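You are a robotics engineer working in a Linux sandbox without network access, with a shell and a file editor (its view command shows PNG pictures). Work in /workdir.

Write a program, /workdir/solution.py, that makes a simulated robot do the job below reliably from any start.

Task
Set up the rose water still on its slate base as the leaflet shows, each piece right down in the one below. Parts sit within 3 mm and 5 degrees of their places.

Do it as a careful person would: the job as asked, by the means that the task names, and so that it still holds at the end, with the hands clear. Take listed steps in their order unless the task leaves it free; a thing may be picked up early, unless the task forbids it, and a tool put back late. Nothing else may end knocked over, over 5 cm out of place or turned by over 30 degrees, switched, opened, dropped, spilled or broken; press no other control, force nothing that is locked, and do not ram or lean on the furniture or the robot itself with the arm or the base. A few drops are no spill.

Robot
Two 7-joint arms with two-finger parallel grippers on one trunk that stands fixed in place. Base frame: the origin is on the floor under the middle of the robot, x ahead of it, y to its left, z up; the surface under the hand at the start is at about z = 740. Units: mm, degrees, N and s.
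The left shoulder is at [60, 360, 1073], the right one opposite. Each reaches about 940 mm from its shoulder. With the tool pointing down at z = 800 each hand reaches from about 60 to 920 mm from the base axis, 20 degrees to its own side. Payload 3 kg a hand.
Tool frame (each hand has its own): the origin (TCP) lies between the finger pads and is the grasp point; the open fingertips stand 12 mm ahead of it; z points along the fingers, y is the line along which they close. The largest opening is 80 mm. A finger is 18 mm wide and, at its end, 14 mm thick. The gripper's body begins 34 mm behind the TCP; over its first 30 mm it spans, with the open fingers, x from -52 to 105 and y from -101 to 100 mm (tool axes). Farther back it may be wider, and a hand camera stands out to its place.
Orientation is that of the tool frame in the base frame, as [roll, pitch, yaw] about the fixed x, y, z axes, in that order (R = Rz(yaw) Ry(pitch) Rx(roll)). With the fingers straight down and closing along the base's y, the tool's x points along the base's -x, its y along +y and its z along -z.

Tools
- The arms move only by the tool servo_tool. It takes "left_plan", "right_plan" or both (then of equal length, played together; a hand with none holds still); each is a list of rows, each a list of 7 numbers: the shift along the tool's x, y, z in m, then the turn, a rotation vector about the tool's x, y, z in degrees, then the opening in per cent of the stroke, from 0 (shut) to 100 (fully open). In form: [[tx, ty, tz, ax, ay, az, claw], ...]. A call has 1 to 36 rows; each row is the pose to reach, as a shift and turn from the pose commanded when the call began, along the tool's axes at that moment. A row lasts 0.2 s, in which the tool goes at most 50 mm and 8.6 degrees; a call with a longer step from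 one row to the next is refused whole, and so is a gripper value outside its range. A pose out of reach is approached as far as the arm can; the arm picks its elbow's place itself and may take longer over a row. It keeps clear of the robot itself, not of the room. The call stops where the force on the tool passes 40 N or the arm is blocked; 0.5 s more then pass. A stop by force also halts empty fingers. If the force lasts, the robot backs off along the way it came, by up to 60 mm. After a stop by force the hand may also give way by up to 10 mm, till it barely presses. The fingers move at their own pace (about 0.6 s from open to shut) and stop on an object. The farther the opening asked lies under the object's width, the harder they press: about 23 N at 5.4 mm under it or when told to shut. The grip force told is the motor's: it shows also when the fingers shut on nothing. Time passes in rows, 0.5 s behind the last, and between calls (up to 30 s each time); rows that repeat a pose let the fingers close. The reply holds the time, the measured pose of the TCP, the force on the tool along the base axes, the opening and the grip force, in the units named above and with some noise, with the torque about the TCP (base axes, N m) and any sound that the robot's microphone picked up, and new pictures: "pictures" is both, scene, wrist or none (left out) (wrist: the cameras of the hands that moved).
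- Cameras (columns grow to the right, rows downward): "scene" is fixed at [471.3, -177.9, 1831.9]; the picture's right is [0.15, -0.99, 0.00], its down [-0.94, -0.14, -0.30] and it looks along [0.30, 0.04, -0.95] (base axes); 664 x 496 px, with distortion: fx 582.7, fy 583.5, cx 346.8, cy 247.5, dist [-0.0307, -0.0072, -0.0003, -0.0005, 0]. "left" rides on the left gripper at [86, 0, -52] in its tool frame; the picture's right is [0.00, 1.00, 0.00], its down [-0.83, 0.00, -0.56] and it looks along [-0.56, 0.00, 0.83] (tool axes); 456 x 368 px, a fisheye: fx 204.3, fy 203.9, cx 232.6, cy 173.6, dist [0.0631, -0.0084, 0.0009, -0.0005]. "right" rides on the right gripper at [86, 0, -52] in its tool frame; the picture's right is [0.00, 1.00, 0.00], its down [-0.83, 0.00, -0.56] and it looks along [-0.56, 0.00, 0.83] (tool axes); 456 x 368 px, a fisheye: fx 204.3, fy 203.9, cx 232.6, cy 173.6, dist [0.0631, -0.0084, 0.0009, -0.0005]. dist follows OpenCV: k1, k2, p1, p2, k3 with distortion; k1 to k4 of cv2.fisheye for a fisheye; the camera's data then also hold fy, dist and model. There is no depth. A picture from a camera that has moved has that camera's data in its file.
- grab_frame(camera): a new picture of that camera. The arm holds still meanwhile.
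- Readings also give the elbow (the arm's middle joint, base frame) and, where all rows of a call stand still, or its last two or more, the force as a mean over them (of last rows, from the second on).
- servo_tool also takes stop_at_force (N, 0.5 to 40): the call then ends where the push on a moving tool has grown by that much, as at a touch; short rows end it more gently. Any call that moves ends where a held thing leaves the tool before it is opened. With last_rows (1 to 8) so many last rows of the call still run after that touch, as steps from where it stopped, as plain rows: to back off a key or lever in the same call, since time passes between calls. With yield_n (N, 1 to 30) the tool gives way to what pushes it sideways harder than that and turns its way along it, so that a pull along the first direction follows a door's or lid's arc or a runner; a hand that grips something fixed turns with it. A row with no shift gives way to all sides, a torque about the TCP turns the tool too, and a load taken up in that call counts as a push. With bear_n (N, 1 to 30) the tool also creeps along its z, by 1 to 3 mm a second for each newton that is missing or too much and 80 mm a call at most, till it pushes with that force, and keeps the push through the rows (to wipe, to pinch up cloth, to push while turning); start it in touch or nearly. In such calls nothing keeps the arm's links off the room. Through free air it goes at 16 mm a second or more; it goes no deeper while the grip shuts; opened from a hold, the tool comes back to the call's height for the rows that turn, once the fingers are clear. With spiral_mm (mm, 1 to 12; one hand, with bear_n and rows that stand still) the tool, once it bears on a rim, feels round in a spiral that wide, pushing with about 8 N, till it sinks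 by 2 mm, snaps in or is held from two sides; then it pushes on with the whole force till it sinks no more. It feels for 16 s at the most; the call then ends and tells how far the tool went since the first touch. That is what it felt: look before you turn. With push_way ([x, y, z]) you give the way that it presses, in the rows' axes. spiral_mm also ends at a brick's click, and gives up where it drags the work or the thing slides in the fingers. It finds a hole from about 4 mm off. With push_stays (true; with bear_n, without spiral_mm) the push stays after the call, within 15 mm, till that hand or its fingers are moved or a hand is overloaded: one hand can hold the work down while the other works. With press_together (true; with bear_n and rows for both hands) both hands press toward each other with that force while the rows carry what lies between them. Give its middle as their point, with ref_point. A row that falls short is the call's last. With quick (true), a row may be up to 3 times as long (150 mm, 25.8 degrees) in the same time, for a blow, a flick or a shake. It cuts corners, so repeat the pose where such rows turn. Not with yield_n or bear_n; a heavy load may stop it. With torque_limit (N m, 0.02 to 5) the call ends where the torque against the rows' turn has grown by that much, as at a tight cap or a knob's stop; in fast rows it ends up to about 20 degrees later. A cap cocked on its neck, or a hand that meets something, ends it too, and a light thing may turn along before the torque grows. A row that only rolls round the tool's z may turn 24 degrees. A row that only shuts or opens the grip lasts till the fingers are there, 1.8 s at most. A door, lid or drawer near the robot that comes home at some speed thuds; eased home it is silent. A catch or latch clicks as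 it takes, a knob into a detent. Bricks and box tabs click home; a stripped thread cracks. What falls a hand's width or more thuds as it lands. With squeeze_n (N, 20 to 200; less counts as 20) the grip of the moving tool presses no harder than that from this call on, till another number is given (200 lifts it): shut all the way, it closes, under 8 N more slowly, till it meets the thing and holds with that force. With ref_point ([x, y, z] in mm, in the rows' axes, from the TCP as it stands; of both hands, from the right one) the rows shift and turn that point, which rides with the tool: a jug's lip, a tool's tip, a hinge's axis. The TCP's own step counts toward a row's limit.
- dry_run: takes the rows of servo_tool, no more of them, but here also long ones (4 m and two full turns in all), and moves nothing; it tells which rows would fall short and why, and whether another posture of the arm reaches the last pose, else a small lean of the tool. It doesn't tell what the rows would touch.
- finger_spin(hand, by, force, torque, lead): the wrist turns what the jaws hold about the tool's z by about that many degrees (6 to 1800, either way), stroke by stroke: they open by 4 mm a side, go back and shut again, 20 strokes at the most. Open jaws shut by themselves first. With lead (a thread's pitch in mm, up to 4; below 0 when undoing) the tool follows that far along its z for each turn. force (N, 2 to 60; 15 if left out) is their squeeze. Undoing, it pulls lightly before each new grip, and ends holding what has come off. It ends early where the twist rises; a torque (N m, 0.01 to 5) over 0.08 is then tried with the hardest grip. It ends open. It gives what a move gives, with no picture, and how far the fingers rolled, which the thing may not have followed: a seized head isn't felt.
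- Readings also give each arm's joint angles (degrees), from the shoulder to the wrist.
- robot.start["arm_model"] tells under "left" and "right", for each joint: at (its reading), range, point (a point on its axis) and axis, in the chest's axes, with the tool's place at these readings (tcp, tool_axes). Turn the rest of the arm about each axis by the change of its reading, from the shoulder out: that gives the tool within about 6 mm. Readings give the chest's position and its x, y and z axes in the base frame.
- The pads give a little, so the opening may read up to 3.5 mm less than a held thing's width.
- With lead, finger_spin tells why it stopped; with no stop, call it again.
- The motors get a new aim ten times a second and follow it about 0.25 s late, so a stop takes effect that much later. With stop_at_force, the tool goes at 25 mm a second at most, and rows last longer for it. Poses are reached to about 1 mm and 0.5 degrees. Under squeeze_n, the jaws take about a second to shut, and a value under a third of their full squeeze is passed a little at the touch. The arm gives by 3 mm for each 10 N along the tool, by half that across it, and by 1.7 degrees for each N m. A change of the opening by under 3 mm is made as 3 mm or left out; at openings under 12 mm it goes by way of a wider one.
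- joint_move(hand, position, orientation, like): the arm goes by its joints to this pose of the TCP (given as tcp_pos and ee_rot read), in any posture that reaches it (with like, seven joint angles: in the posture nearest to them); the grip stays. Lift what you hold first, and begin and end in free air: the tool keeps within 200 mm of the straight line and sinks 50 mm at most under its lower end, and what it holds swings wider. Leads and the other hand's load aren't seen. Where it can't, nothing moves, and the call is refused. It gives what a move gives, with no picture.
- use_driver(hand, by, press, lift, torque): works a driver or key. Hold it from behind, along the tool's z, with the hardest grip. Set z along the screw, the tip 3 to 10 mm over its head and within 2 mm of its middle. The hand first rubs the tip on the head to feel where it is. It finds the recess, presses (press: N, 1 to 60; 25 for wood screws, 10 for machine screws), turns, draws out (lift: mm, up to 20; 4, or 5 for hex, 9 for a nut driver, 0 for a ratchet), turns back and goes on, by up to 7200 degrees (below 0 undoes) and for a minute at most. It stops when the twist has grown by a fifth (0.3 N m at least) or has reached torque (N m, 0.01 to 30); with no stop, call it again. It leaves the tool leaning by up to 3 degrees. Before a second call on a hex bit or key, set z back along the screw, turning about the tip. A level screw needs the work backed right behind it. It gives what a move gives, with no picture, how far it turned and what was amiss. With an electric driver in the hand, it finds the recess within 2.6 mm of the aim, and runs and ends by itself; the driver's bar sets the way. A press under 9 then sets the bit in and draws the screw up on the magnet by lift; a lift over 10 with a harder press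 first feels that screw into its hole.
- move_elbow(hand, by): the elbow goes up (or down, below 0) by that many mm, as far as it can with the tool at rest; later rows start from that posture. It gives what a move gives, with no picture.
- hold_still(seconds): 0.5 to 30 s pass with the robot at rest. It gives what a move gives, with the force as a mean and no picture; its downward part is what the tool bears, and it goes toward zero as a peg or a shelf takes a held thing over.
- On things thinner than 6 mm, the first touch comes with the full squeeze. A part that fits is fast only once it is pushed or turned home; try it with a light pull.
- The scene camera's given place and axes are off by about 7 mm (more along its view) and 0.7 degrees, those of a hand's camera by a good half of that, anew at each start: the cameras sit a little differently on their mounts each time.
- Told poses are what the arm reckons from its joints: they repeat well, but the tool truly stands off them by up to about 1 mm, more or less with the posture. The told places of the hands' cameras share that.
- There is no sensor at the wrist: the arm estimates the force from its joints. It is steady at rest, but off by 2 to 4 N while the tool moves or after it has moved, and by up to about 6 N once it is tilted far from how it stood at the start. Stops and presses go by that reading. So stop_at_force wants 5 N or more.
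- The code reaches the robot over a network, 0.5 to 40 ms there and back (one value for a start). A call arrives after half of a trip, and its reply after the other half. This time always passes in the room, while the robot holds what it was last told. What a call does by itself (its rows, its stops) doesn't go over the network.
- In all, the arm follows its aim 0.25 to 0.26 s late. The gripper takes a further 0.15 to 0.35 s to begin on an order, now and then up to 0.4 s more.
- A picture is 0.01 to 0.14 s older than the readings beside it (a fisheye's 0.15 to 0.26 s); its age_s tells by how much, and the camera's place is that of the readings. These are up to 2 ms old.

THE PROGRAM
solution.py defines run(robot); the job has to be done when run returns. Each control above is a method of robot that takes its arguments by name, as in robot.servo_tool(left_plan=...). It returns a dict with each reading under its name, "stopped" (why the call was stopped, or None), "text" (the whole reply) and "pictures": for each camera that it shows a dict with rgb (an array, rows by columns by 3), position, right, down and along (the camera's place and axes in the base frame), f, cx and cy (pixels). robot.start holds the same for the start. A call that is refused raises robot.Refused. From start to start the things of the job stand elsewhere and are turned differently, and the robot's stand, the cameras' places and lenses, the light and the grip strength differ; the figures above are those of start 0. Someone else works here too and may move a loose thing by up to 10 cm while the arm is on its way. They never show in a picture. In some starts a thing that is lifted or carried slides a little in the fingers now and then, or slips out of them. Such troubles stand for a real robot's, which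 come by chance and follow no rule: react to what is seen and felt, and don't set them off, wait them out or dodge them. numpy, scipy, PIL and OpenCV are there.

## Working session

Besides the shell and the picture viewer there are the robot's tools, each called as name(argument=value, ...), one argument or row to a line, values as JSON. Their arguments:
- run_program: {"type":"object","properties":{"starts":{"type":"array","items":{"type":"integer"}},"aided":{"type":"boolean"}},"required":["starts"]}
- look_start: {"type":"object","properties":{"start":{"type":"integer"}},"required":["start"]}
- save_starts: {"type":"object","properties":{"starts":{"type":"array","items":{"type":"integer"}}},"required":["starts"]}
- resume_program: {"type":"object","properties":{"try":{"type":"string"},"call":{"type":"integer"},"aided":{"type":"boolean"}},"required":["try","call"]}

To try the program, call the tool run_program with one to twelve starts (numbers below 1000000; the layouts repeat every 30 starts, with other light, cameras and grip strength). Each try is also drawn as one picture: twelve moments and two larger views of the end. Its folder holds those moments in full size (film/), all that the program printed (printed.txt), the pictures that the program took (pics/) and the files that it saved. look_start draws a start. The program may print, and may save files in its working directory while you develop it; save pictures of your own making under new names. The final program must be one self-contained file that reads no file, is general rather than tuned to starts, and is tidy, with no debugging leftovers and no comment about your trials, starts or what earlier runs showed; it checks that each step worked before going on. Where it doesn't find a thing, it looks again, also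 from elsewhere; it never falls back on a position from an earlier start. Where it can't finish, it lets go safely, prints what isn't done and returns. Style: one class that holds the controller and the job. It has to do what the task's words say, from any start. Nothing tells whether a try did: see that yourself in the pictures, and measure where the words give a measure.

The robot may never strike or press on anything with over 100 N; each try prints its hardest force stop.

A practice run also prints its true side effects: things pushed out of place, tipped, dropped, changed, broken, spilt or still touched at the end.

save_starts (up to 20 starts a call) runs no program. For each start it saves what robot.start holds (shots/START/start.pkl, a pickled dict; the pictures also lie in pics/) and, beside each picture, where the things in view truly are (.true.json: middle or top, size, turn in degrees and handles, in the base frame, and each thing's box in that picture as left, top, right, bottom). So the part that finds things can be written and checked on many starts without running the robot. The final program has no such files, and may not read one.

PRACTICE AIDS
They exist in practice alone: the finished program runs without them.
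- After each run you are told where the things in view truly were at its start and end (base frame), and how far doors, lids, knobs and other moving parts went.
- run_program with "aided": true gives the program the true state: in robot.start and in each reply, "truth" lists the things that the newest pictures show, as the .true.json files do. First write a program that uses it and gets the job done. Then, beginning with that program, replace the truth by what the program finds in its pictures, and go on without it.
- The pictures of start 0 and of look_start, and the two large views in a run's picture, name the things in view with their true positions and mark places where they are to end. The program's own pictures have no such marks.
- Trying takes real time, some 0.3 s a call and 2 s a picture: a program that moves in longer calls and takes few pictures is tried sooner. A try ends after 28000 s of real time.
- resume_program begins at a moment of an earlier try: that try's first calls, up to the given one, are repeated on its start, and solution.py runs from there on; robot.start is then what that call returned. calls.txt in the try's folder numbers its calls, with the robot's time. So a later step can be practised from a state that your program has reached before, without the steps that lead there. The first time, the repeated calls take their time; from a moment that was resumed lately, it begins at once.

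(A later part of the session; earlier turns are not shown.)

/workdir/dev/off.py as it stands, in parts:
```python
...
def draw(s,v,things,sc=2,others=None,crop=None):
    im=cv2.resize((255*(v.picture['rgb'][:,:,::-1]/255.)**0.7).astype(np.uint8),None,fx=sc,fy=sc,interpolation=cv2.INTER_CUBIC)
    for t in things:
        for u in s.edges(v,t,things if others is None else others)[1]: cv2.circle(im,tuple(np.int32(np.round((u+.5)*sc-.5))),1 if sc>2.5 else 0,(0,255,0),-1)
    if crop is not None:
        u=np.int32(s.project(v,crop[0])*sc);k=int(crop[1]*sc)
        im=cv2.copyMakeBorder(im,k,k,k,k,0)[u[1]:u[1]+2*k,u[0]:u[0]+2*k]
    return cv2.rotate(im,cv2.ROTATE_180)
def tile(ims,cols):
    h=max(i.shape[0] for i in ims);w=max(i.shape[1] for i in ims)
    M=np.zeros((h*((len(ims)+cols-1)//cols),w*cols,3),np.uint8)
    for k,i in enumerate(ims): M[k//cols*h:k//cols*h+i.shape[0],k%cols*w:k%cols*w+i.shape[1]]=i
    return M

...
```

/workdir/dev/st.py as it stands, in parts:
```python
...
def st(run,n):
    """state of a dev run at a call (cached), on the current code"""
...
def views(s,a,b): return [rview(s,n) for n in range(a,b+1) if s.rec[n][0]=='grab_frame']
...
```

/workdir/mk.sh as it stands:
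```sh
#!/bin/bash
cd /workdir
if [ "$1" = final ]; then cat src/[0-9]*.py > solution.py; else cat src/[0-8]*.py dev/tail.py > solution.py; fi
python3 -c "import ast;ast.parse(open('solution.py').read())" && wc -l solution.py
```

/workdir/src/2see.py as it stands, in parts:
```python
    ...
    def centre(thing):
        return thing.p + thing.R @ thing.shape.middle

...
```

```bash
cd /workdir; cat dev/tail.py dev/mkdrop.sh dev/st.py dev/rep.py dev/ev.py dev/sm.py dev/off.py dev/ed.py; ls runs/023_start3; ls dev
```

```text
import pickle as _pk, time as _tm
_TN={'tea light':'tea light','stove sleeve':'stove sleeve','boiler':'copper boiler','petal column':'petal column','onion head':'onion head','bottle':'rose water bottle','coil cooler':'coil cooler','pipe':'swan neck pipe'}
class _Rec:
    def __init__(s,robot):
        s._r=robot; s.start=robot.start; s.Refused=robot.Refused; s.f=open('rec.pkl','wb'); s.log=open('log.txt','w'); _pk.dump(dict(robot.start),s.f); s.n=0; s.pics=0
    def __getattr__(s,name):
        def call(**kw):
            r=getattr(s._r,name)(**kw); s.n+=1; s.pics+=name=='grab_frame'
            _pk.dump((name,kw,dict(r)),s.f); s.f.flush()
            if r.get('stopped') and 'as much as was asked' not in r['stopped']: print('   call',s.n,str(r['stopped'])[:150],file=s.log,flush=True)
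            return r
        return call
class _Dbg(StillBuilder):
    def note(s,tag,a=None,b=None):
        if a is None: print('%3d/%2d %4.0fs !! %s'%(s.robot.n,s.robot.pics,s.reading['time_s'],tag),file=s.robot.log,flush=True); return
        if tag=='plan' and not hasattr(s,'_w'): s._w=1; _pk.dump(({k:(t.name,t.p,t.R) for k,t in s.things.items()},s.table_end),open('world.pkl','wb'))
        r=s.robot; f=lambda v:'['+' '.join('%.1f'%x for x in v)+']'
        if tag=='plan':
            R=b.take[1]; line='%s %s lean %.0f cost %.1f yaw %.0f->%.0f %s'%(f(a.p),b.hand,np.degrees(np.arccos(min(1,-R[2,2])))*(1 if R[2,0]<0 else -1),b.cost,s.posture(b.hand,*b.take).yaw,s.posture(b.hand,*b.put).yaw,f(b.target.p) if b.target else '')
        elif b is None: line='%s m%.2f axis %s'%(f(a.p),a.match,f(a.R[:,2]*57.3))
        else:
            d=Rotation.from_matrix(a.R@b.R.T).as_rotvec(degrees=True) if not a.shape.round else np.degrees(np.cross(b.R[:,2],a.R[:,2]))
            line='d%s r%s m%.2f n%d'%(f(a.p-b.p),f(d),a.match,getattr(a,'seen',0))
            if tag in('placed','grip'): line+=' at'+f(a.p)
            if tag=='grip': line+=' gap %.1f %.1f F %.0f %.0f'%(s.gap('left'),s.gap('right'),s.reading['left_gripper_force'],s.reading['right_gripper_force'])
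            if tag.startswith('press') and not s.reading['stopped']: line+=' NOSTOP'
        print('%3d/%2d %4.0fs %-6s %-6s %s'%(r.n,r.pics,s.reading['time_s'],a.name[:6],tag,line),file=r.log,flush=True)
def run(robot):
    t=_tm.process_time(); r=_Rec(robot); b=_Dbg(r)
    try: b.run()
    finally: print('cpu %.0f'%(_tm.process_time()-t),{h:m.round(2).tolist() for h,m in b.mount.items()},file=r.log,flush=True)
#!/bin/bash
# mkdrop.sh "{probabilities}" seed
cd /workdir; ./mk.sh; python3 -c "
import sys; open('solution.py','a').write(open('dev/drop.py').read()%(sys.argv[1],int(sys.argv[2])))" "$1" "$2"
from rep import *
import os
def st(run,n):
    """state of a dev run at a call (cached), on the current code"""
    d='/workdir/runs/'+run; f='/tmp/st_%s_%d.pkl'%(run,n)
    if not os.path.exists(f):
        code=open(d+'/solution.py').read(); ns={}; cwd=os.getcwd(); os.chdir('/tmp'); exec(code,ns)
        r=Rep(d,n); r.pics=0; r.log=open('/dev/null','w'); b=ns['_Dbg'](r); ns['print']=lambda *a,**k:None
        try: b.run()
        except Stop: pass
        os.chdir(cwd)
        pickle.dump(dict(mount={h:m.tolist() for h,m in b.mount.items()},table_end=float(b.table_end),seated=list(b.seated),opening=b.opening,shoulder={h:m.tolist() for h,m in b.shoulder.items()},
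          things={k:(t.name,t.p.tolist(),t.R.tolist()) for k,t in b.things.items()},pressed=b.pressed_home,shifted=b.slate_shifted),open(f,'wb'))
    S=pickle.load(open(f,'rb')); s=new(); s.mount={h:np.array(m) for h,m in S['mount'].items()}; s.shoulder={h:np.array(m) for h,m in S['shoulder'].items()}
    s.table_end=S['table_end']; s.seated=set(S['seated']); s.pressed_home=S['pressed']; s.things={k:s.thing(a,p,np.array(R)) for k,(a,p,R) in S['things'].items()}
    s.rec=load(d); s.note=lambda *a:None
    return s
def views(s,a,b): return [rview(s,n) for n in range(a,b+1) if s.rec[n][0]=='grab_frame']
def top(s,f='/tmp/a.png',extra=None):
    h=s.height_map(s.things.values()); im=cv2.applyColorMap(np.uint8(np.clip(h-740,0,255)),cv2.COLORMAP_TURBO); im[h<=740]=255
    if extra is not None: im[s.map_cells(extra)]=0
    cv2.imwrite(f,im[::-1,::-1])
from off import *
class Stop(Exception): pass
def load(d):
    f=open(d+'/rec.pkl','rb'); out=[]
    while True:
        try: out.append(pickle.load(f))
        except EOFError: return out
class Rep:
    class Refused(Exception): pass
    def __init__(s,d,stop=10**9):
        s.rec=load(d); s.start=s.rec[0]; s.n=0; s.stop=stop
    def __getattr__(s,name):
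        def call(**kw):
            if s.n>=s.stop or s.n+1>=len(s.rec): raise Stop()
            s.n+=1; nm,k,r=s.rec[s.n]
            if nm!=name: print('diverged at',s.n,nm,name); raise Stop()
            return r
        return call
def state(d,stop):
    """state of the run's own code at a call, moved onto the current class"""
    ns={}; code=open(d+'/solution.py').read(); exec(code[:code.index('import pickle as _pk')],ns)
    r=Rep(d,stop); b=ns['StillBuilder'](r)
    try: b.run()
    except Stop: pass
    s=new()
    for k in ('mount','table_end','seated','reading','opening','shoulder'): setattr(s,k,getattr(b,k))
    s.things={k:s.thing(t.name,t.p,t.R) for k,t in b.things.items()}
    s.held=b.held
    if s.held: s.held.part=s.things[s.held.part.name]
    s.rec=r.rec
    return s
def rview(s,n):
    nm,kw,g=s.rec[n]; h=kw['camera']
    while n>0 and s.rec[n][0]=='grab_frame': n-=1
    r=s.rec[n][2] if n else s.rec[0]
    return s.make_view(h,g['pictures'][h],(np.array(r[h+'_tcp_pos']),turn('xyz',r[h+'_ee_rot'])),r[h+'_finger_gap'])
from rep import *
import os
def events(run):
    f='/tmp/ev/%s.pkl'%run; d='/workdir/runs/'+run
    if not os.path.exists(f):
        code=open(d+'/solution.py').read(); ns={}; cwd=os.getcwd(); os.chdir('/tmp'); exec(code,ns)
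        r=Rep(d); r.pics=0; r.log=open('/dev/null','w'); E=[]
        class B(ns['_Dbg']):
            def note(s,tag,a=None,b=None):
                if a is None or tag=='plan': return
                E.append(dict(tag=tag,n=r.n,name=a.name,p=a.p.copy(),R=a.R.copy(),match=a.match,mount={h:m.copy() for h,m in s.mount.items()},things={k:(t.name,t.p.copy(),t.R.copy()) for k,t in s.things.items()},hand=s.held.hand if s.held else None))
        b=B(r); ns['print']=lambda *a,**k:None
        try: b.run()
        except Stop: pass
        os.chdir(cwd); pickle.dump(E,open(f,'wb'))
    return pickle.load(open(f,'rb'))
def at(s,e):
    s.mount={h:m.copy() for h,m in e['mount'].items()}; s.things={k:s.thing(*t) for k,t in e['things'].items()}
if __name__=='__main__':
    for run in sys.argv[1:]: print(run,len(events(run)),flush=True)
# brief summary of run logs: sm.py prefix [starts]
import sys,glob,re,numpy as np
for d in sorted(glob.glob('/workdir/runs/%s_start*'%sys.argv[1]),key=lambda d:int(d.split('start')[1])):
    st=d.split('start')[1]
    if len(sys.argv)>2 and st not in sys.argv[2:]: continue
    print('==',st)
    for l in open(d+'/log.txt'):
        l=l.rstrip(); m=re.match(r' *\d+/ *\d+ +\d+s (.{6}) (\w+) +d\[(.*?)\] r\[(.*?)\] m(\S+)',l)
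        show='fallen' in l or ' close ' in l or '!!' in l and 'watch' not in l or 'call' in l
        if m:
            tag=m[2]; D=np.array(m[3].split(),float); R=np.array(m[4].split(),float); q=float(m[5])
            show=(q<.42 and 'stove' not in m[1] and tag not in('there','press','press2','grip')) or q<.3 and tag not in('there','press')
            if tag=='load': show|=np.linalg.norm(D)>2.5 or np.linalg.norm(R)>2
            if tag=='press': show|=abs(D[2])>1.8 or 'NOSTOP' in l
            if tag in('press2','atseat'): show=True
            if tag in('hover','grip','seat','placed','shift'): show|=np.linalg.norm(D)>3.5 or np.linalg.norm(R)>3
        m=re.search(r'plan .* cost (\S+) yaw \S+ (.*)',l)
        if m: show=float(m[1])>6 or bool(m[2].strip())
        if show: print(l[:150])
import sys,pickle,json,time,glob
import numpy as np, cv2
from scipy.spatial.transform import Rotation as Rot
np.set_printoptions(precision=2,suppress=True,linewidth=170)
src=''.join(open(f).read() for f in sorted(glob.glob('/workdir/src/[0-8]*.py')))
exec(src)
L=json.load(open('/workdir/layouts.json'))
TN={'tea light':'tea light','stove sleeve':'stove sleeve','boiler':'copper boiler','petal column':'petal column','onion head':'onion head','bottle':'rose water bottle','coil cooler':'coil cooler','pipe':'swan neck pipe','slate':'slate base','cooler block':'cooler block','leaflet':'leaflet','glass dome':'glass dome','rose':'rose head','pipe rest':'pipe rest'}
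def new():
    return StillBuilder(Record(start=pickle.load(open('/workdir/shots/0/start.pkl','rb'))))
def lv(s,f,h=None):
    d=pickle.load(open(f,'rb')); r=d['read']; h=h or ('right' if 'right' in f.split('/')[-1] else 'left')
    v=s.make_view(h,d['pic'],(np.array(r[h+'_tcp_pos']),Rot.from_euler('xyz',r[h+'_ee_rot'],degrees=True).as_matrix()),r[h+'_finger_gap']); v.truth=d['truth']; return v
def draw(s,v,things,sc=2,others=None,crop=None):
    im=cv2.resize((255*(v.picture['rgb'][:,:,::-1]/255.)**0.7).astype(np.uint8),None,fx=sc,fy=sc,interpolation=cv2.INTER_CUBIC)
    for t in things:
        for u in s.edges(v,t,things if others is None else others)[1]: cv2.circle(im,tuple(np.int32(np.round((u+.5)*sc-.5))),1 if sc>2.5 else 0,(0,255,0),-1)
    if crop is not None:
        u=np.int32(s.project(v,crop[0])*sc);k=int(crop[1]*sc)
        im=cv2.copyMakeBorder(im,k,k,k,k,0)[u[1]:u[1]+2*k,u[0]:u[0]+2*k]
    return cv2.rotate(im,cv2.ROTATE_180)
def tile(ims,cols):
    h=max(i.shape[0] for i in ims);w=max(i.shape[1] for i in ims)
    M=np.zeros((h*((len(ims)+cols-1)//cols),w*cols,3),np.uint8)
    for k,i in enumerate(ims): M[k//cols*h:k//cols*h+i.shape[0],k%cols*w:k%cols*w+i.shape[1]]=i
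    return M

def world(s,k):
    T=L[str(k)];W={}
    for n,tn in TN.items():
        t=T.get(tn)
        if t is None: continue
        R=turn('z',t['yaw']);p=np.array([*t['centre'][:2],t['foot_top_z'][0]],float)
        if n=='leaflet': p-=96*R[:,1]
        if n=='rose': p[2]=740
        W[n]=s.thing(n,p,np.eye(3) if s.shapes[n].round else R)
    for n,o in RINGS.items(): W[n]=s.thing(n,W['slate'].p+W['slate'].R@o)
    W['pipe rest']=s.thing('pipe rest',W['pipe'].p-[0,0,12],W['pipe'].R)
    sh=T['plate block']['centre'][1]-400 if 'plate block' in T else T['name plate']['centre'][1]-400 if 'name plate' in T else 200
    W.setdefault('glass dome',s.thing('glass dome',[800,455+sh,740]));W.setdefault('rose',s.thing('rose',[650,505+sh,740]))
    s.table_end=max(-680,-775+sh)
    return W
def lean(R): return np.degrees(np.arccos(min(1,-R[2,2])))*(1 if R[2,0]<0 else -1)
def sub(f,a,b):
    f='/workdir/'+f; s=open(f).read(); assert s.count(a)==1,(f,a,s.count(a)); open(f,'w').write(s.replace(a,b))
def cut(f,a,b,new):
    """replace from marker a up to (not including) marker b"""
    f='/workdir/'+f; s=open(f).read(); assert s.count(a)==1,(f,a,s.count(a)); i=s.index(a); j=s.index(b,i+1) if b else len(s); open(f,'w').write(s[:i]+new+s[j:])
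H,I,S,P,M,J=['src/%s.py'%n for n in ('0head','1init','2see','3plan','4move','5job')]
calls.txt
film
film.png
log.txt
pics
printed.txt
rec.pkl
solution.py
world.pkl
a1.py
a2.py
a3.py
a4.py
a5.py
a6.py
a7.py
a8.py
base.py
c9.pkl
chk.py
corr.pkl
d1.py
d2.py
d3.py
d4.py
d5.py
d6.py
d7.py
d8.py
d9.py
drop.py
e1.py
e2.py
e3.py
ed.py
ev.py
f1.py
f2.py
f3.py
f4.py
f5.py
fit.py
geo.py
kin.py
mc.py
mkdrop.sh
mont.py
off.py
p1.py
p2.py
rep.py
res.py
slips.py
sm.py
st.py
t1.py
t2.py
t3.py
t4.py
t5.py
t6.py
t7.py
tail.py
```

```bash
cd /workdir; cat dev/drop.py; dev/mkdrop.sh "{'pipe':1}" 1
```

```text
import re as _re
_P=%s
class _Drop(_Dbg):
    """opens the jaws at a random moment of a carry"""
    def take(s,plan):
        super().take(plan); n=plan.part.name
        if not hasattr(s,'_rng'): s._rng=np.random.default_rng(int(abs(s.things['slate'].p[1])/8)+%d); s._done=set()
        s._left=None
        if n in _P and n not in s._done and s._rng.random()<_P[n]: s._left=int(s._rng.integers(7,24))
        s._done.add(n)
    def servo(s,hand,poses,**o):
        if s.held and s.held.hand==hand and getattr(s,'_left',None) is not None and not o:
            if len(poses)<s._left: s._left-=len(poses)+2; s._left=max(s._left,1)
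            else:
                poses=poses[:s._left+2][:34]; s._left=None; p0,R0=s.pose(hand); held=s.held
                rows=[[*map(float,(p-p0)@R0/1000),*map(float,Rotation.from_matrix(R0.T@R).as_rotvec(degrees=True)),0.] for p,R in poses]
                for r in rows[-3:]: r[6]=(held.gap+5)/.8
                s.reading=s.robot.servo_tool(**{hand+'_plan':rows}); p,R=s.pose(hand); held.part.p,held.part.R=p+R@held.p,R@held.R
                s.held=None; s.last_places[held.part.name]=s.centre(held.part); s._lost=held.part.name
                raise Moved('test drop of the %%s at %%s'%%(held.part.name,held.part.p.round()))
        return super().servo(hand,poses,**o)
    def look(s,hand):
        r=s.robot.grab_frame(camera=hand)
        for t in r.get('truth') or []:
            if t['name']==_TN.get(getattr(s,'_lost',None)): s.note('truth %%s %%s tilt %%s'%%(t['name'],t['centre'],t['tilt'])); s._lost=None
        return s.make_view(hand,r['pictures'][hand],s.pose(hand),s.gap(hand))
_Dbg=_Drop
1908 solution.py
```

run_program(
  starts=[3,5,7,9],
  aided=true,
)

```text
start 3: the program ran to its end; ended at 890 s after 508 calls; force stops 1, the hardest at 40 N; side effects: none; picture: runs/024_start3/film.png
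truly, at the start (base frame, mm): slate base middle [745.0, 105.0, 754.0], turned -90.0 degrees; tea light middle [577.0, 286.0, 748.0], turned -159.0 degrees; stove sleeve middle [619.0, 110.0, 762.0], turned 34.0 degrees; copper boiler middle [684.0, 352.0, 786.0], turned 50.0 degrees; petal column middle [876.0, 175.0, 768.0], turned -159.0 degrees; onion head middle [864.0, 345.0, 770.0], turned -87.0 degrees; rose water bottle middle [583.0, -222.0, 782.0], turned 87.0 degrees; coil cooler middle [885.0, 67.0, 792.0], turned -103.0 degrees; swan neck pipe middle [726.0, -175.0, 802.0], turned -96.0 degrees; cooler block middle [630.0, -85.0, 753.0], turned -90.0 degrees; pipe rest middle [726.0, -174.0, 777.0], turned -96.0 degrees
truly, at the end (base frame, mm): slate base middle [745.0, 105.0, 754.0], turned -90.0 degrees; stove sleeve middle [745.0, 160.0, 778.0], turned 34.0 degrees; copper boiler middle [745.0, 159.0, 839.0], turned 50.0 degrees; petal column middle [745.0, 160.0, 903.0], turned -159.0 degrees; onion head middle [746.0, 160.0, 951.0], turned -87.0 degrees; rose water bottle middle [744.0, 40.0, 798.0], turned 86.0 degrees; coil cooler middle [744.0, 41.0, 877.0], turned -104.0 degrees; swan neck pipe middle [676.0, 6.0, 752.0], turned -53.0 degrees; rose head middle [651.0, 706.0, 788.0], turned -50.0 degrees; name plate middle [660.0, 600.0, 765.0], turned -90.0 degrees; plate block middle [660.0, 600.0, 750.0], turned -90.0 degrees; rose block middle [650.0, 705.0, 755.0], turned -90.0 degrees
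Setback: test drop of the pipe at [657.  15. 826.].
Setback: no way was found to move the pipe.
Setback: no way was found to move the pipe.
Setback: the hand met something on its way down to the pipe.
Setback: the hand met something on its way down to the pipe.
Setback: the hand met something on its way down to the pipe.
Setback: the hand met something on its way down to the pipe.
Setback: the hand met something on its way down to the pipe.
Setback: the hand met something on its way down to the pipe.
Setback: the hand met something on its way down to the pipe.
Setback: the hand met something on its way down to the pipe.
Setback: the hand met something on its way down to the pipe.
Setback: the hand met something on its way down to the pipe.
Setback: the hand met something on its way down to the pipe.
remaining ['pipe']

start 5: the program ran to its end; ended at 1077 s after 688 calls; force stops 0; side effects: none; picture: runs/024_start5/film.png
truly, at the start (base frame, mm): slate base middle [764.0, 134.0, 754.0], turned -13.0 degrees; tea light middle [550.0, 161.0, 748.0], turned 140.0 degrees; stove sleeve middle [603.0, 314.0, 762.0], turned 94.0 degrees; copper boiler middle [698.0, 482.0, 786.0], turned -165.0 degrees; petal column middle [727.0, 306.0, 768.0], turned 103.0 degrees; onion head middle [833.0, 406.0, 770.0], turned -146.0 degrees; rose water bottle middle [570.0, 34.0, 782.0], turned 128.0 degrees; coil cooler middle [841.0, -84.0, 792.0], turned -23.0 degrees; swan neck pipe middle [727.0, -160.0, 802.0], turned -105.0 degrees; cooler block middle [630.0, -85.0, 753.0], turned -90.0 degrees; pipe rest middle [727.0, -160.0, 777.0], turned -105.0 degrees
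truly, at the end (base frame, mm): slate base middle [730.0, 123.0, 754.0], turned -13.0 degrees; stove sleeve middle [676.0, 135.0, 778.0], turned 93.0 degrees; copper boiler middle [676.0, 135.0, 839.0], turned -166.0 degrees; petal column middle [675.0, 135.0, 903.0], turned 101.0 degrees; onion head middle [675.0, 136.0, 951.0], turned -149.0 degrees; rose water bottle middle [792.0, 108.0, 798.0], turned 140.0 degrees; coil cooler middle [792.0, 107.0, 877.0], turned -48.0 degrees; swan neck pipe middle [682.0, -32.0, 744.0], turned -2.0 degrees; cooler block middle [630.0, -85.0, 753.0], turned -90.0 degrees; rose head middle [651.0, 706.0, 788.0], turned -50.0 degrees; name plate middle [660.0, 600.0, 765.0], turned -90.0 degrees; pipe rest middle [727.0, -164.0, 777.0], turned -105.0 degrees; plate block middle [660.0, 600.0, 750.0], turned -90.0 degrees; rose block middle [650.0, 705.0, 755.0], turned -90.0 degrees
Setback: the hand met something on its way down to the stove sleeve.
Setback: test drop of the pipe at [ 725. -148.  786.].
Setback: the pipe did not go into its seat.
Setback: the pipe did not go into its seat.
Setback: the pipe did not go into its seat.
Setback: the pipe does not sit right.
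Setback: no way was found to move the pipe.
Setback: no way was found to move the pipe.
Setback: the hand met something on its way down to the pipe.
Setback: the right arm met something on its way.
Setback: the right arm met something on its way.
Setback: the right arm met something on its way.
Setback: the right arm met something on its way.
Setback: the right arm met something on its way.
Setback: the right arm met something on its way.
remaining ['pipe']

start 7: the program ran to its end; ended at 991 s after 537 calls; force stops 0; side effects: none; picture: runs/024_start7/film.png
truly, at the start (base frame, mm): slate base middle [764.0, 93.0, 754.0], turned -87.0 degrees; tea light middle [599.0, 122.0, 748.0], turned 83.0 degrees; stove sleeve middle [609.0, 214.0, 762.0], turned -29.0 degrees; copper boiler middle [677.0, 348.0, 786.0], turned -138.0 degrees; petal column middle [914.0, 206.0, 768.0], turned 118.0 degrees; onion head middle [834.0, 339.0, 770.0], turned -81.0 degrees; rose water bottle middle [648.0, -158.0, 782.0], turned -24.0 degrees; coil cooler middle [619.0, 1.0, 802.0], turned -99.0 degrees; swan neck pipe middle [791.0, -180.0, 802.0], turned -83.0 degrees; pipe rest middle [791.0, -179.0, 777.0], turned -83.0 degrees; cooler block middle [619.0, 1.0, 753.0], turned -99.0 degrees; name plate middle [660.0, 600.0, 765.0], turned -90.0 degrees; plate block middle [660.0, 600.0, 750.0], turned -90.0 degrees; leaflet middle [1048.0, -114.0, 873.0], turned -77.0 degrees
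truly, at the end (base frame, mm): slate base middle [764.0, 93.0, 754.0], turned -87.0 degrees; stove sleeve middle [761.0, 148.0, 778.0], turned -29.0 degrees; copper boiler middle [762.0, 147.0, 839.0], turned -138.0 degrees; petal column middle [761.0, 146.0, 903.0], turned 118.0 degrees; onion head middle [761.0, 147.0, 951.0], turned -82.0 degrees; rose water bottle middle [767.0, 28.0, 798.0], turned -24.0 degrees; coil cooler middle [767.0, 28.0, 877.0], turned -100.0 degrees; swan neck pipe middle [764.0, 87.0, 966.0], turned -87.0 degrees; rose head middle [651.0, 706.0, 788.0], turned -50.0 degrees; name plate middle [660.0, 600.0, 765.0], turned -90.0 degrees; plate block middle [660.0, 600.0, 750.0], turned -90.0 degrees; rose block middle [650.0, 705.0, 755.0], turned -90.0 degrees
Setback: the bottle is not where it was.
Setback: test drop of the pipe at [652.   8. 823.].
Setback: the second hand missed the pipe.
Setback: the pipe did not go into its seat.
Setback: the fingers did not close on the pipe.
Setback: the fingers did not close on the pipe.
remaining []

start 9: the program ran to its end; ended at 817 s after 483 calls; force stops 0; side effects: none; picture: runs/024_start9/film.png
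truly, at the start (base frame, mm): slate base middle [776.0, 10.0, 754.0], turned -90.0 degrees; tea light middle [667.0, 21.0, 748.0], turned -79.0 degrees; stove sleeve middle [622.0, 133.0, 762.0], turned -92.0 degrees; copper boiler middle [641.0, 381.0, 786.0], turned 104.0 degrees; petal column middle [630.0, 209.0, 768.0], turned -90.0 degrees; onion head middle [732.0, 247.0, 770.0], turned -105.0 degrees; rose water bottle middle [575.0, -36.0, 782.0], turned -149.0 degrees; coil cooler middle [833.0, -180.0, 792.0], turned -99.0 degrees; swan neck pipe middle [750.0, -218.0, 802.0], turned -98.0 degrees; cooler block middle [630.0, -185.0, 753.0], turned -90.0 degrees; name plate middle [660.0, 500.0, 765.0], turned -90.0 degrees; plate block middle [660.0, 500.0, 750.0], turned -90.0 degrees; rose head middle [651.0, 606.0, 788.0], turned -50.0 degrees; glass dome middle [800.0, 555.0, 822.0], turned -90.0 degrees; pipe rest middle [750.0, -218.0, 777.0], turned -98.0 degrees; rose block middle [650.0, 605.0, 755.0], turned -90.0 degrees
truly, at the end (base frame, mm): slate base middle [776.0, 10.0, 754.0], turned -90.0 degrees; stove sleeve middle [775.0, 65.0, 778.0], turned -90.0 degrees; copper boiler middle [775.0, 64.0, 839.0], turned 105.0 degrees; petal column middle [775.0, 64.0, 903.0], turned -90.0 degrees; onion head middle [775.0, 65.0, 951.0], turned -110.0 degrees; rose water bottle middle [777.0, -55.0, 798.0], turned -148.0 degrees; coil cooler middle [776.0, -55.0, 877.0], turned -122.0 degrees; swan neck pipe middle [776.0, 5.0, 966.0], turned -89.0 degrees; rose head middle [651.0, 606.0, 788.0], turned -50.0 degrees; name plate middle [660.0, 500.0, 765.0], turned -90.0 degrees; plate block middle [660.0, 500.0, 750.0], turned -90.0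 degrees; rose block middle [650.0, 605.0, 755.0], turned -90.0 degrees; cooler block middle [630.0, -185.0, 753.0], turned -90.0 degrees
Setback: the stove sleeve slipped out of the fingers.
Setback: the onion head slipped out of the fingers.
Setback: test drop of the pipe at [ 744. -199.  787.].
Setback: not found: pipe.
Setback: not found: pipe.
Setback: not found: pipe.
Setback: not found: pipe.
remaining []
```

```bash
cd /workdir; for k in 3 5; do echo == $k; awk '/test drop/{f=1} f' runs/024_start$k/log.txt | grep -v ' there \| watch \| seat ' | cut -c1-170 | head -70; done
```

```text
== 3
191/69  336s !! test drop of the pipe at [657.  15. 826.]
196/70  346s !! truth swan neck pipe [676.0, 6.0, 752.0] tilt 70
212/77  364s rose   found  [636.1 682.2 740.0] m0.29 axis [-0.0 0.0 57.3]
212/77  364s pipe   found  [930.2 570.3 752.0] m0.56 axis [-0.0 0.0 57.3]
212/77  364s !! no way was found to move the pipe
231/85  391s rose   found  [635.5 679.6 740.0] m0.28 axis [0.0 -0.0 57.3]
231/85  391s !! no way was found to move the pipe
252/93  418s rose   found  [637.3 680.1 740.0] m0.30 axis [-0.0 0.0 57.3]
260/96  439s pipe   close  [634.8 -24.7 751.6] m0.60 axis [44.6 35.7 4.5]
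260/96  439s pipe   close  [719.6 -121.4 749.7] m0.36 axis [-12.3 56.0 -1.2]
260/96  439s pipe   fallen [634.8 -24.7 751.6] m0.60 axis [44.6 35.7 4.5]
260/96  439s pipe   plan   [634.8 -24.7 751.6] right lean 7 cost 23.0 yaw 39->45 
263/97  454s pipe   hover  d[2.1 -0.8 -0.0] r[0.0 0.0 -0.3] m0.61 n208
266/97  464s !! the hand met something on its way down to the pipe
285/105  489s pipe   plan   [636.9 -25.5 751.6] right lean -25 cost 25.3 yaw 45->115 
287/106  496s pipe   hover  d[-0.1 -1.3 0.0] r[0.0 -0.0 1.1] m0.64 n218
290/106  505s !! the hand met something on its way down to the pipe
309/114  531s rose   found  [632.8 669.9 740.0] m0.22 axis [0.0 -0.0 57.3]
309/114  531s pipe   plan   [636.8 -26.8 751.6] right lean 7 cost 29.0 yaw 39->45 
311/115  537s pipe   hover  d[-1.8 2.0 0.0] r[0.0 -0.0 -1.7] m0.56 n210
   call 312 stopped in row 31 (right hand): the force on the tool passed its limit at 40 N (the readings are from after the stop); the commanded pose is now the m
314/115  548s !! the hand met something on its way down to the pipe
333/123  572s rose   found  [636.8 683.8 740.0] m0.32 axis [-0.0 -0.0 57.3]
333/123  572s pipe   plan   [635.0 -24.8 751.6] right lean -25 cost 31.3 yaw 44->115 
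335/124  579s pipe   hover  d[0.3 -2.1 -0.0] r[-0.0 0.0 1.0] m0.63 n219
338/124  590s !! the hand met something on its way down to the pipe
357/132  614s pipe   plan   [635.4 -26.9 751.6] right lean 7 cost 35.0 yaw 39->45 
359/133  621s pipe   hover  d[-0.6 1.4 0.0] r[0.0 0.0 -0.7] m0.60 n209
362/133  632s !! the hand met something on its way down to the pipe
381/141  658s pipe   plan   [634.8 -25.5 751.6] right lean -25 cost 37.3 yaw 44->115 
383/142  665s pipe   hover  d[1.6 -1.2 -0.0] r[-0.0 0.0 1.0] m0.65 n218
386/142  674s !! the hand met something on its way down to the pipe
405/150  700s pipe   plan   [636.4 -26.7 751.6] right lean 7 cost 41.0 yaw 39->45 
407/151  708s pipe   hover  d[-0.5 1.5 -0.0] r[0.0 0.0 -0.8] m0.61 n210
410/151  718s !! the hand met something on its way down to the pipe
429/159  744s pipe   plan   [635.9 -25.2 751.6] right lean -25 cost 43.3 yaw 44->115 
431/160  750s pipe   hover  d[-0.0 -2.1 -0.0] r[0.0 0.0 0.5] m0.62 n219
434/160  760s !! the hand met something on its way down to the pipe
453/168  786s rose   found  [635.7 680.6 740.0] m0.29 axis [0.0 -0.0 57.3]
453/168  786s pipe   plan   [635.8 -27.4 751.6] right lean 7 cost 45.0 yaw 39->45 
455/169  792s pipe   hover  d[0.2 2.4 0.0] r[0.0 0.0 -0.7] m0.62 n209
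458/169  803s !! the hand met something on its way down to the pipe
478/177  828s pipe   plan   [636.1 -25.0 751.6] right lean -25 cost 49.3 yaw 44->115 
480/178  834s pipe   hover  d[0.5 -2.0 0.0] r[0.0 -0.0 1.4] m0.64 n219
483/178  844s !! the hand met something on its way down to the pipe
502/186  870s rose   found  [635.7 680.2 740.0] m0.28 axis [-0.0 -0.0 57.3]
502/186  870s pipe   plan   [636.6 -27.0 751.6] right lean 7 cost 53.0 yaw 39->45 
504/187  875s pipe   hover  d[1.1 -2.1 0.0] r[0.0 0.0 -1.2] m0.65 n206
507/187  886s !! the hand met something on its way down to the pipe
cpu 80 {'left': [-0.04, -0.76, -8.26, -0.53, 0.15, 0.48], 'right': [0.59, -1.82, 4.94, -0.53, -0.31, -0.13]}
== 5
203/77  377s !! test drop of the pipe at [ 725. -148.  786.]
208/78  387s !! truth swan neck pipe [730.0, -160.0, 802.0] tilt 11
224/85  405s pipe   found  [737.0 -162.0 752.0] m0.56 axis [-0.0 -0.0 57.3]
224/85  405s pipe   plan   [737.0 -162.0 752.0] right lean 16 cost 5.0 yaw 65->158 
226/86  409s pipe   hover  d[-2.0 3.4 0.0] r[-0.0 -0.0 2.9] m0.66 n132
228/87  413s pipe   low    d[-0.4 -0.6 0.0] r[0.0 0.0 -0.2] m0.67 n121
230/88  415s pipe   grip   d[-0.3 0.2 -0.1] r[0.0 0.0 -0.1] m0.32 n78 at[734.6 -158.4 751.9] gap 80.0 8.0 F 0 41
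238/91  428s pipe   load   d[-0.7 -1.8 0.7] r[-0.1 -0.2 0.0] m0.71 n326
240/91  433s pipe   press  d[0.0 -0.5 14.5] r[-0.4 -0.2 0.1] m0.32 n78
243/93  434s pipe   load   d[-0.2 -0.2 0.4] r[-0.0 -0.1 0.1] m0.70 n325
245/93  439s pipe   press  d[0.1 -0.2 15.0] r[-0.4 -0.2 0.1] m0.32 n78
248/95  440s pipe   load   d[0.4 -0.2 0.0] r[-0.0 -0.1 0.0] m0.71 n326
250/95  444s pipe   press  d[0.9 -0.4 15.2] r[-0.2 -0.1 0.1] m0.32 n78
253/97  446s pipe   load   d[-0.2 0.0 -0.2] r[0.0 -0.0 0.1] m0.70 n325
255/97  450s pipe   press  d[1.4 -0.7 14.6] r[0.1 -0.2 0.1] m0.32 n78
258/99  452s pipe   load   d[-0.2 0.1 0.2] r[0.1 0.1 0.2] m0.71 n325
260/99  456s pipe   press  d[0.8 -0.2 15.1] r[0.1 0.0 0.0] m0.32 n78
263/101  457s pipe   load   d[0.2 0.0 -0.1] r[0.0 -0.1 0.1] m0.72 n325
265/101  462s pipe   press  d[0.7 0.0 14.8] r[0.1 -0.1 0.2] m0.32 n78
268/103  463s pipe   load   d[0.5 -0.1 0.2] r[-0.0 -0.1 0.1] m0.73 n326
270/103  467s pipe   press  d[-0.2 0.1 15.1] r[0.1 -0.2 0.2] m0.32 n78
273/105  469s pipe   load   d[-0.4 -0.4 0.1] r[-0.1 -0.1 -0.3] m0.71 n325
275/105  473s pipe   press  d[0.0 -0.6 15.0] r[-0.0 -0.3 -0.1] m0.32 n78
278/107  474s pipe   load   d[-0.0 0.2 -0.0] r[0.1 0.2 0.2] m0.74 n325
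280/107  478s pipe   press  d[0.1 -0.3 15.2] r[-0.0 0.0 0.1] m0.32 n78
283/109  480s pipe   load   d[-0.1 -0.3 0.2] r[-0.0 0.0 -0.1] m0.73 n326
285/109  484s pipe   press  d[0.1 0.0 15.2] r[-0.1 -0.1 0.0] m0.32 n78
288/111  486s pipe   load   d[0.4 0.2 -0.3] r[-0.0 -0.2 0.1] m0.73 n326
290/111  490s pipe   press  d[0.3 -0.1 15.1] r[-0.1 -0.3 0.1] m0.32 n78
293/113  492s pipe   load   d[-0.2 -0.1 0.2] r[0.0 0.1 -0.0] m0.72 n326
295/113  496s pipe   press  d[-0.4 -0.2 14.7] r[-0.1 -0.1 0.1] m0.32 n78
296/113  497s !! the pipe did not go into its seat
321/121  539s pipe   plan   [734.7 -158.0 751.9] left lean 18 cost 5.0 yaw -113->-23 
324/122  547s pipe   hover  d[-0.4 -3.1 0.0] r[-0.0 -0.0 -0.7] m0.71 n178
326/123  552s pipe   low    d[-3.4 -7.4 0.0] r[0.0 0.0 -1.0] m0.42 n35
328/124  553s pipe   grip   d[0.2 -0.1 0.1] r[-0.0 0.0 0.0] m0.15 n40 at[734.6 -161.3 752.0] gap 8.0 80.0 F 41 0
337/128  567s pipe   load   d[0.4 -0.2 0.1] r[-0.1 -0.1 -0.2] m0.74 n293
339/128  572s pipe   press  d[0.2 -0.5 14.0] r[-0.0 -0.0 0.1] m0.15 n40
342/130  573s pipe   load   d[-0.1 0.2 -0.1] r[0.1 0.3 -0.0] m0.70 n290
344/130  578s pipe   press  d[0.0 -0.6 14.0] r[0.1 0.3 0.0] m0.15 n40
347/132  579s pipe   load   d[0.3 -0.2 0.1] r[0.0 0.1 -0.0] m0.71 n289
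349/132  584s pipe   press  d[0.7 0.2 13.9] r[0.1 0.3 0.0] m0.15 n40
352/134  585s pipe   load   d[-0.0 0.1 -0.1] r[-0.0 0.0 -0.0] m0.70 n290
354/134  590s pipe   press  d[0.6 0.7 13.7] r[0.1 0.4 -0.0] m0.15 n40
357/136  591s pipe   load   d[0.1 0.5 -0.1] r[0.2 -0.3 0.2] m0.71 n292
359/136  595s pipe   press  d[0.2 -0.4 13.6] r[0.2 0.1 0.2] m0.15 n40
362/138  597s pipe   load   d[0.2 -0.1 0.1] r[-0.1 0.1 -0.1] m0.71 n291
364/138  601s pipe   press  d[0.3 0.1 13.8] r[0.2 0.1 0.1] m0.15 n40
367/140  602s pipe   load   d[0.0 0.0 -0.2] r[0.0 0.0 -0.0] m0.71 n292
369/140  607s pipe   press  d[0.7 -0.2 13.7] r[0.2 0.2 0.0] m0.15 n40
372/142  608s pipe   load   d[-0.0 0.1 0.1] r[-0.0 -0.1 -0.2] m0.71 n293
374/142  613s pipe   press  d[0.2 0.4 13.8] r[0.1 0.1 -0.2] m0.15 n40
377/144  614s pipe   load   d[-0.0 -0.1 0.1] r[-0.0 0.1 -0.0] m0.70 n293
379/144  619s pipe   press  d[-0.6 -0.0 13.9] r[0.1 0.3 -0.1] m0.15 n40
382/146  620s pipe   load   d[0.0 -0.0 -0.0] r[0.0 -0.0 -0.0] m0.72 n293
384/146  625s pipe   press  d[0.4 -0.6 13.7] r[0.1 0.2 -0.2] m0.15 n40
387/148  626s pipe   load   d[0.3 0.2 -1.0] r[-0.1 -0.1 -0.2] m0.73 n296
389/148  631s pipe   press  d[-0.0 -0.3 12.6] r[0.0 0.1 -0.4] m0.15 n40
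392/150  632s pipe   load   d[-0.2 0.0 0.6] r[0.0 0.1 -0.1] m0.73 n294
394/150  636s pipe   press  d[0.8 -1.1 12.9] r[0.1 -0.4 -0.2] m0.15 n40
395/150  638s !! the pipe did not go into its seat
422/158  683s pipe   plan   [734.8 -161.4 752.0] right lean 16 cost 10.9 yaw 67->158 
424/159  686s pipe   hover  d[-0.6 0.8 -0.0] r[-0.0 0.0 0.3] m0.71 n143
426/160  691s pipe   low    d[1.1 0.9 0.0] r[-0.0 0.0 -0.1] m0.67 n120
428/161  692s pipe   grip   d[-0.1 -0.0 -0.0] r[-0.0 -0.0 0.1] m0.35 n78 at[734.1 -160.6 752.0] gap 80.0 7.0 F 0 41
436/164  706s pipe   load   d[-3.6 -0.4 0.9] r[0.1 0.1 0.3] m0.72 n323
438/164  710s pipe   press  d[0.0 -0.6 14.0] r[-0.3 0.0 0.0] m0.35 n78
441/166  712s pipe   load   d[-0.0 -0.6 1.4] r[-0.1 -0.2 -0.0] m0.73 n323
443/166  716s pipe   press  d[-0.4 -0.5 15.6] r[-0.4 -0.1 -0.2] m0.35 n78
444/166  718s pipe   press2 d[0.0 0.2 15.5] r[-0.2 -0.2 -0.2] m0.35 n78
```

View /workdir/runs/024_start3/film.png

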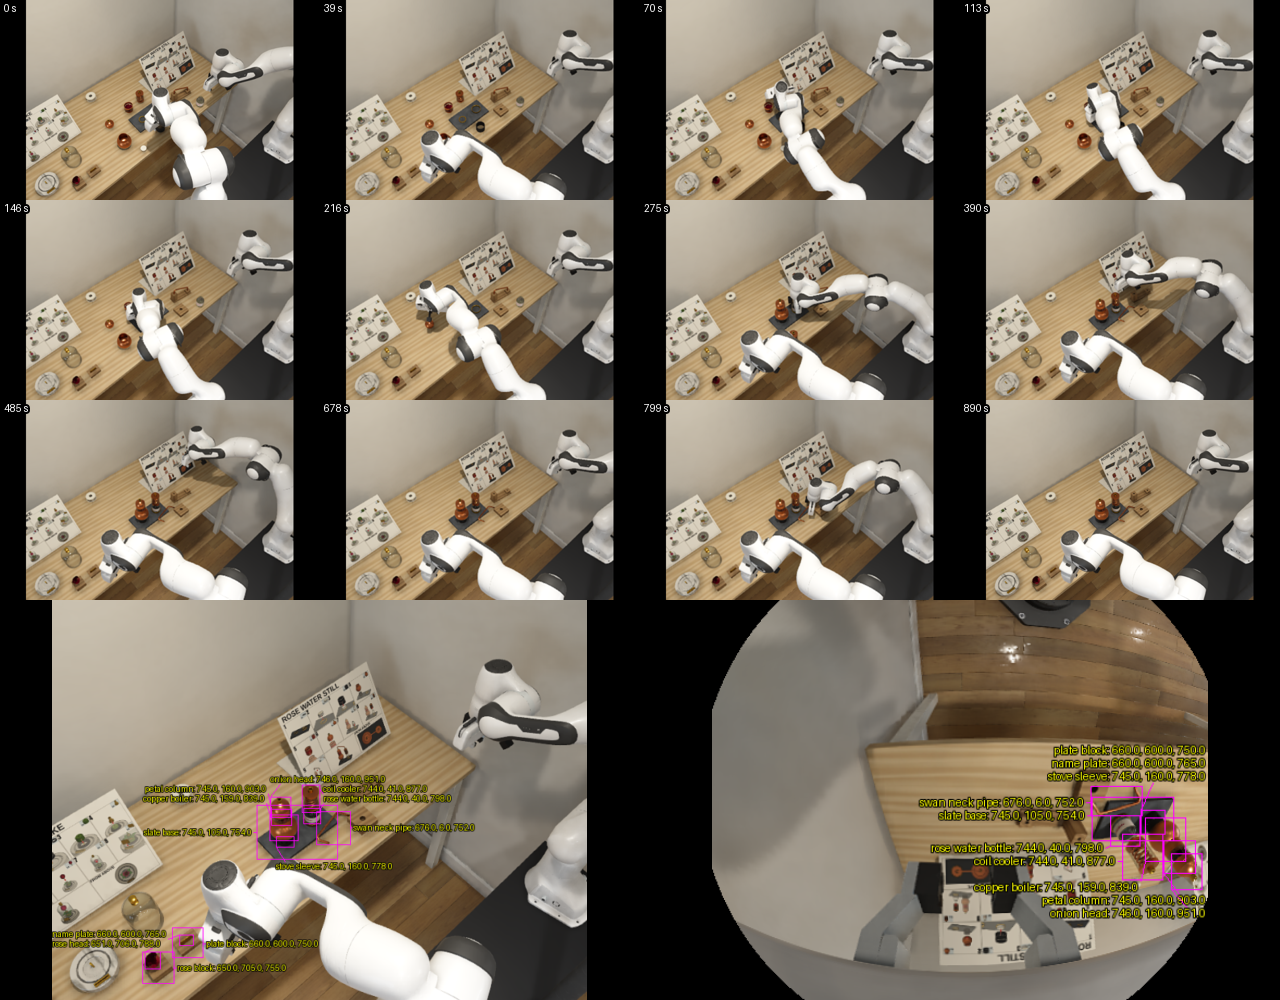

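```bash
cd /workdir/dev; cat > g1.py <<'E'
from st import *
s=st('024_start3',263)
V=views(s,252,263); print(len(V))
t=s.things['pipe']; print(t.p,t.R,s.centre(t))
pts=t.shape.tube[0]@t.R.T+t.p; print(pts[::8])
cv2.imwrite('/tmp/a.png',tile([draw(s,v,[t],3,list(s.things.values()),(s.centre(t),90)) for v in V[-4:]],2))
for n in (263,264,265,266):
    r=s.rec[n][2]; print(n,s.rec[n][0],r.get('right_tcp_pos'),r.get('right_ee_rot'),r.get('right_contact_force'),r.get('stopped'))
print([x for x in s.rec[263][2]['truth'] if 'swan' in x['name']])
E
python3 g1.py
```

```text
5
[636.93 -25.53 751.57] [[ 0.61  0.12  0.78]
 [-0.79 -0.02  0.62]
 [ 0.09 -0.99  0.08]] [675.5    4.99 755.45]
[[642.97  55.83 750.39]
 [655.09  65.42 751.6 ]
 [667.51  74.83 752.86]
 [680.8   71.32 754.53]
 [685.28  56.52 755.41]
 [688.95  40.96 756.21]
 [692.63  25.4  757.01]
 [696.31   9.84 757.81]
 [699.98  -5.72 758.62]
 [703.66 -21.29 759.42]
 [707.34 -36.85 760.22]
 [702.56 -49.93 759.96]
 [689.9  -60.18 758.69]
 [677.   -70.39 757.39]]
263 grab_frame None None None None
264 servo_tool [689.6, -61.1, 776.1] [-174.1, 4.9, -141.8] [-0.6, -1.5, 0.3] stopped in row 32 (right hand): the force on the tool changed by as much as was asked; the commanded pose now lies on the row's line, as far along as the tool got
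265 servo_tool [690.3, -61.1, 776.2] [-174.3, 4.8, -141.8] [-0.5, 1.3, 1.7] stopped in row 5 (right hand): the force on the tool changed by as much as was asked; the commanded pose now lies on the row's line, as far along as the tool got
266 servo_tool [689.6, -61.2, 835.7] [-174.4, 4.8, -141.8] [-0.1, 0.0, -0.2] None
[{'name': 'swan neck pipe', 'centre': [676.0, 6.0, 752.0], 'size': [130.0, 8.0, 100.0], 'yaw': -53.0, 'tilt': 70, 'foot_top_z': [721.0, 784.0]}]
```

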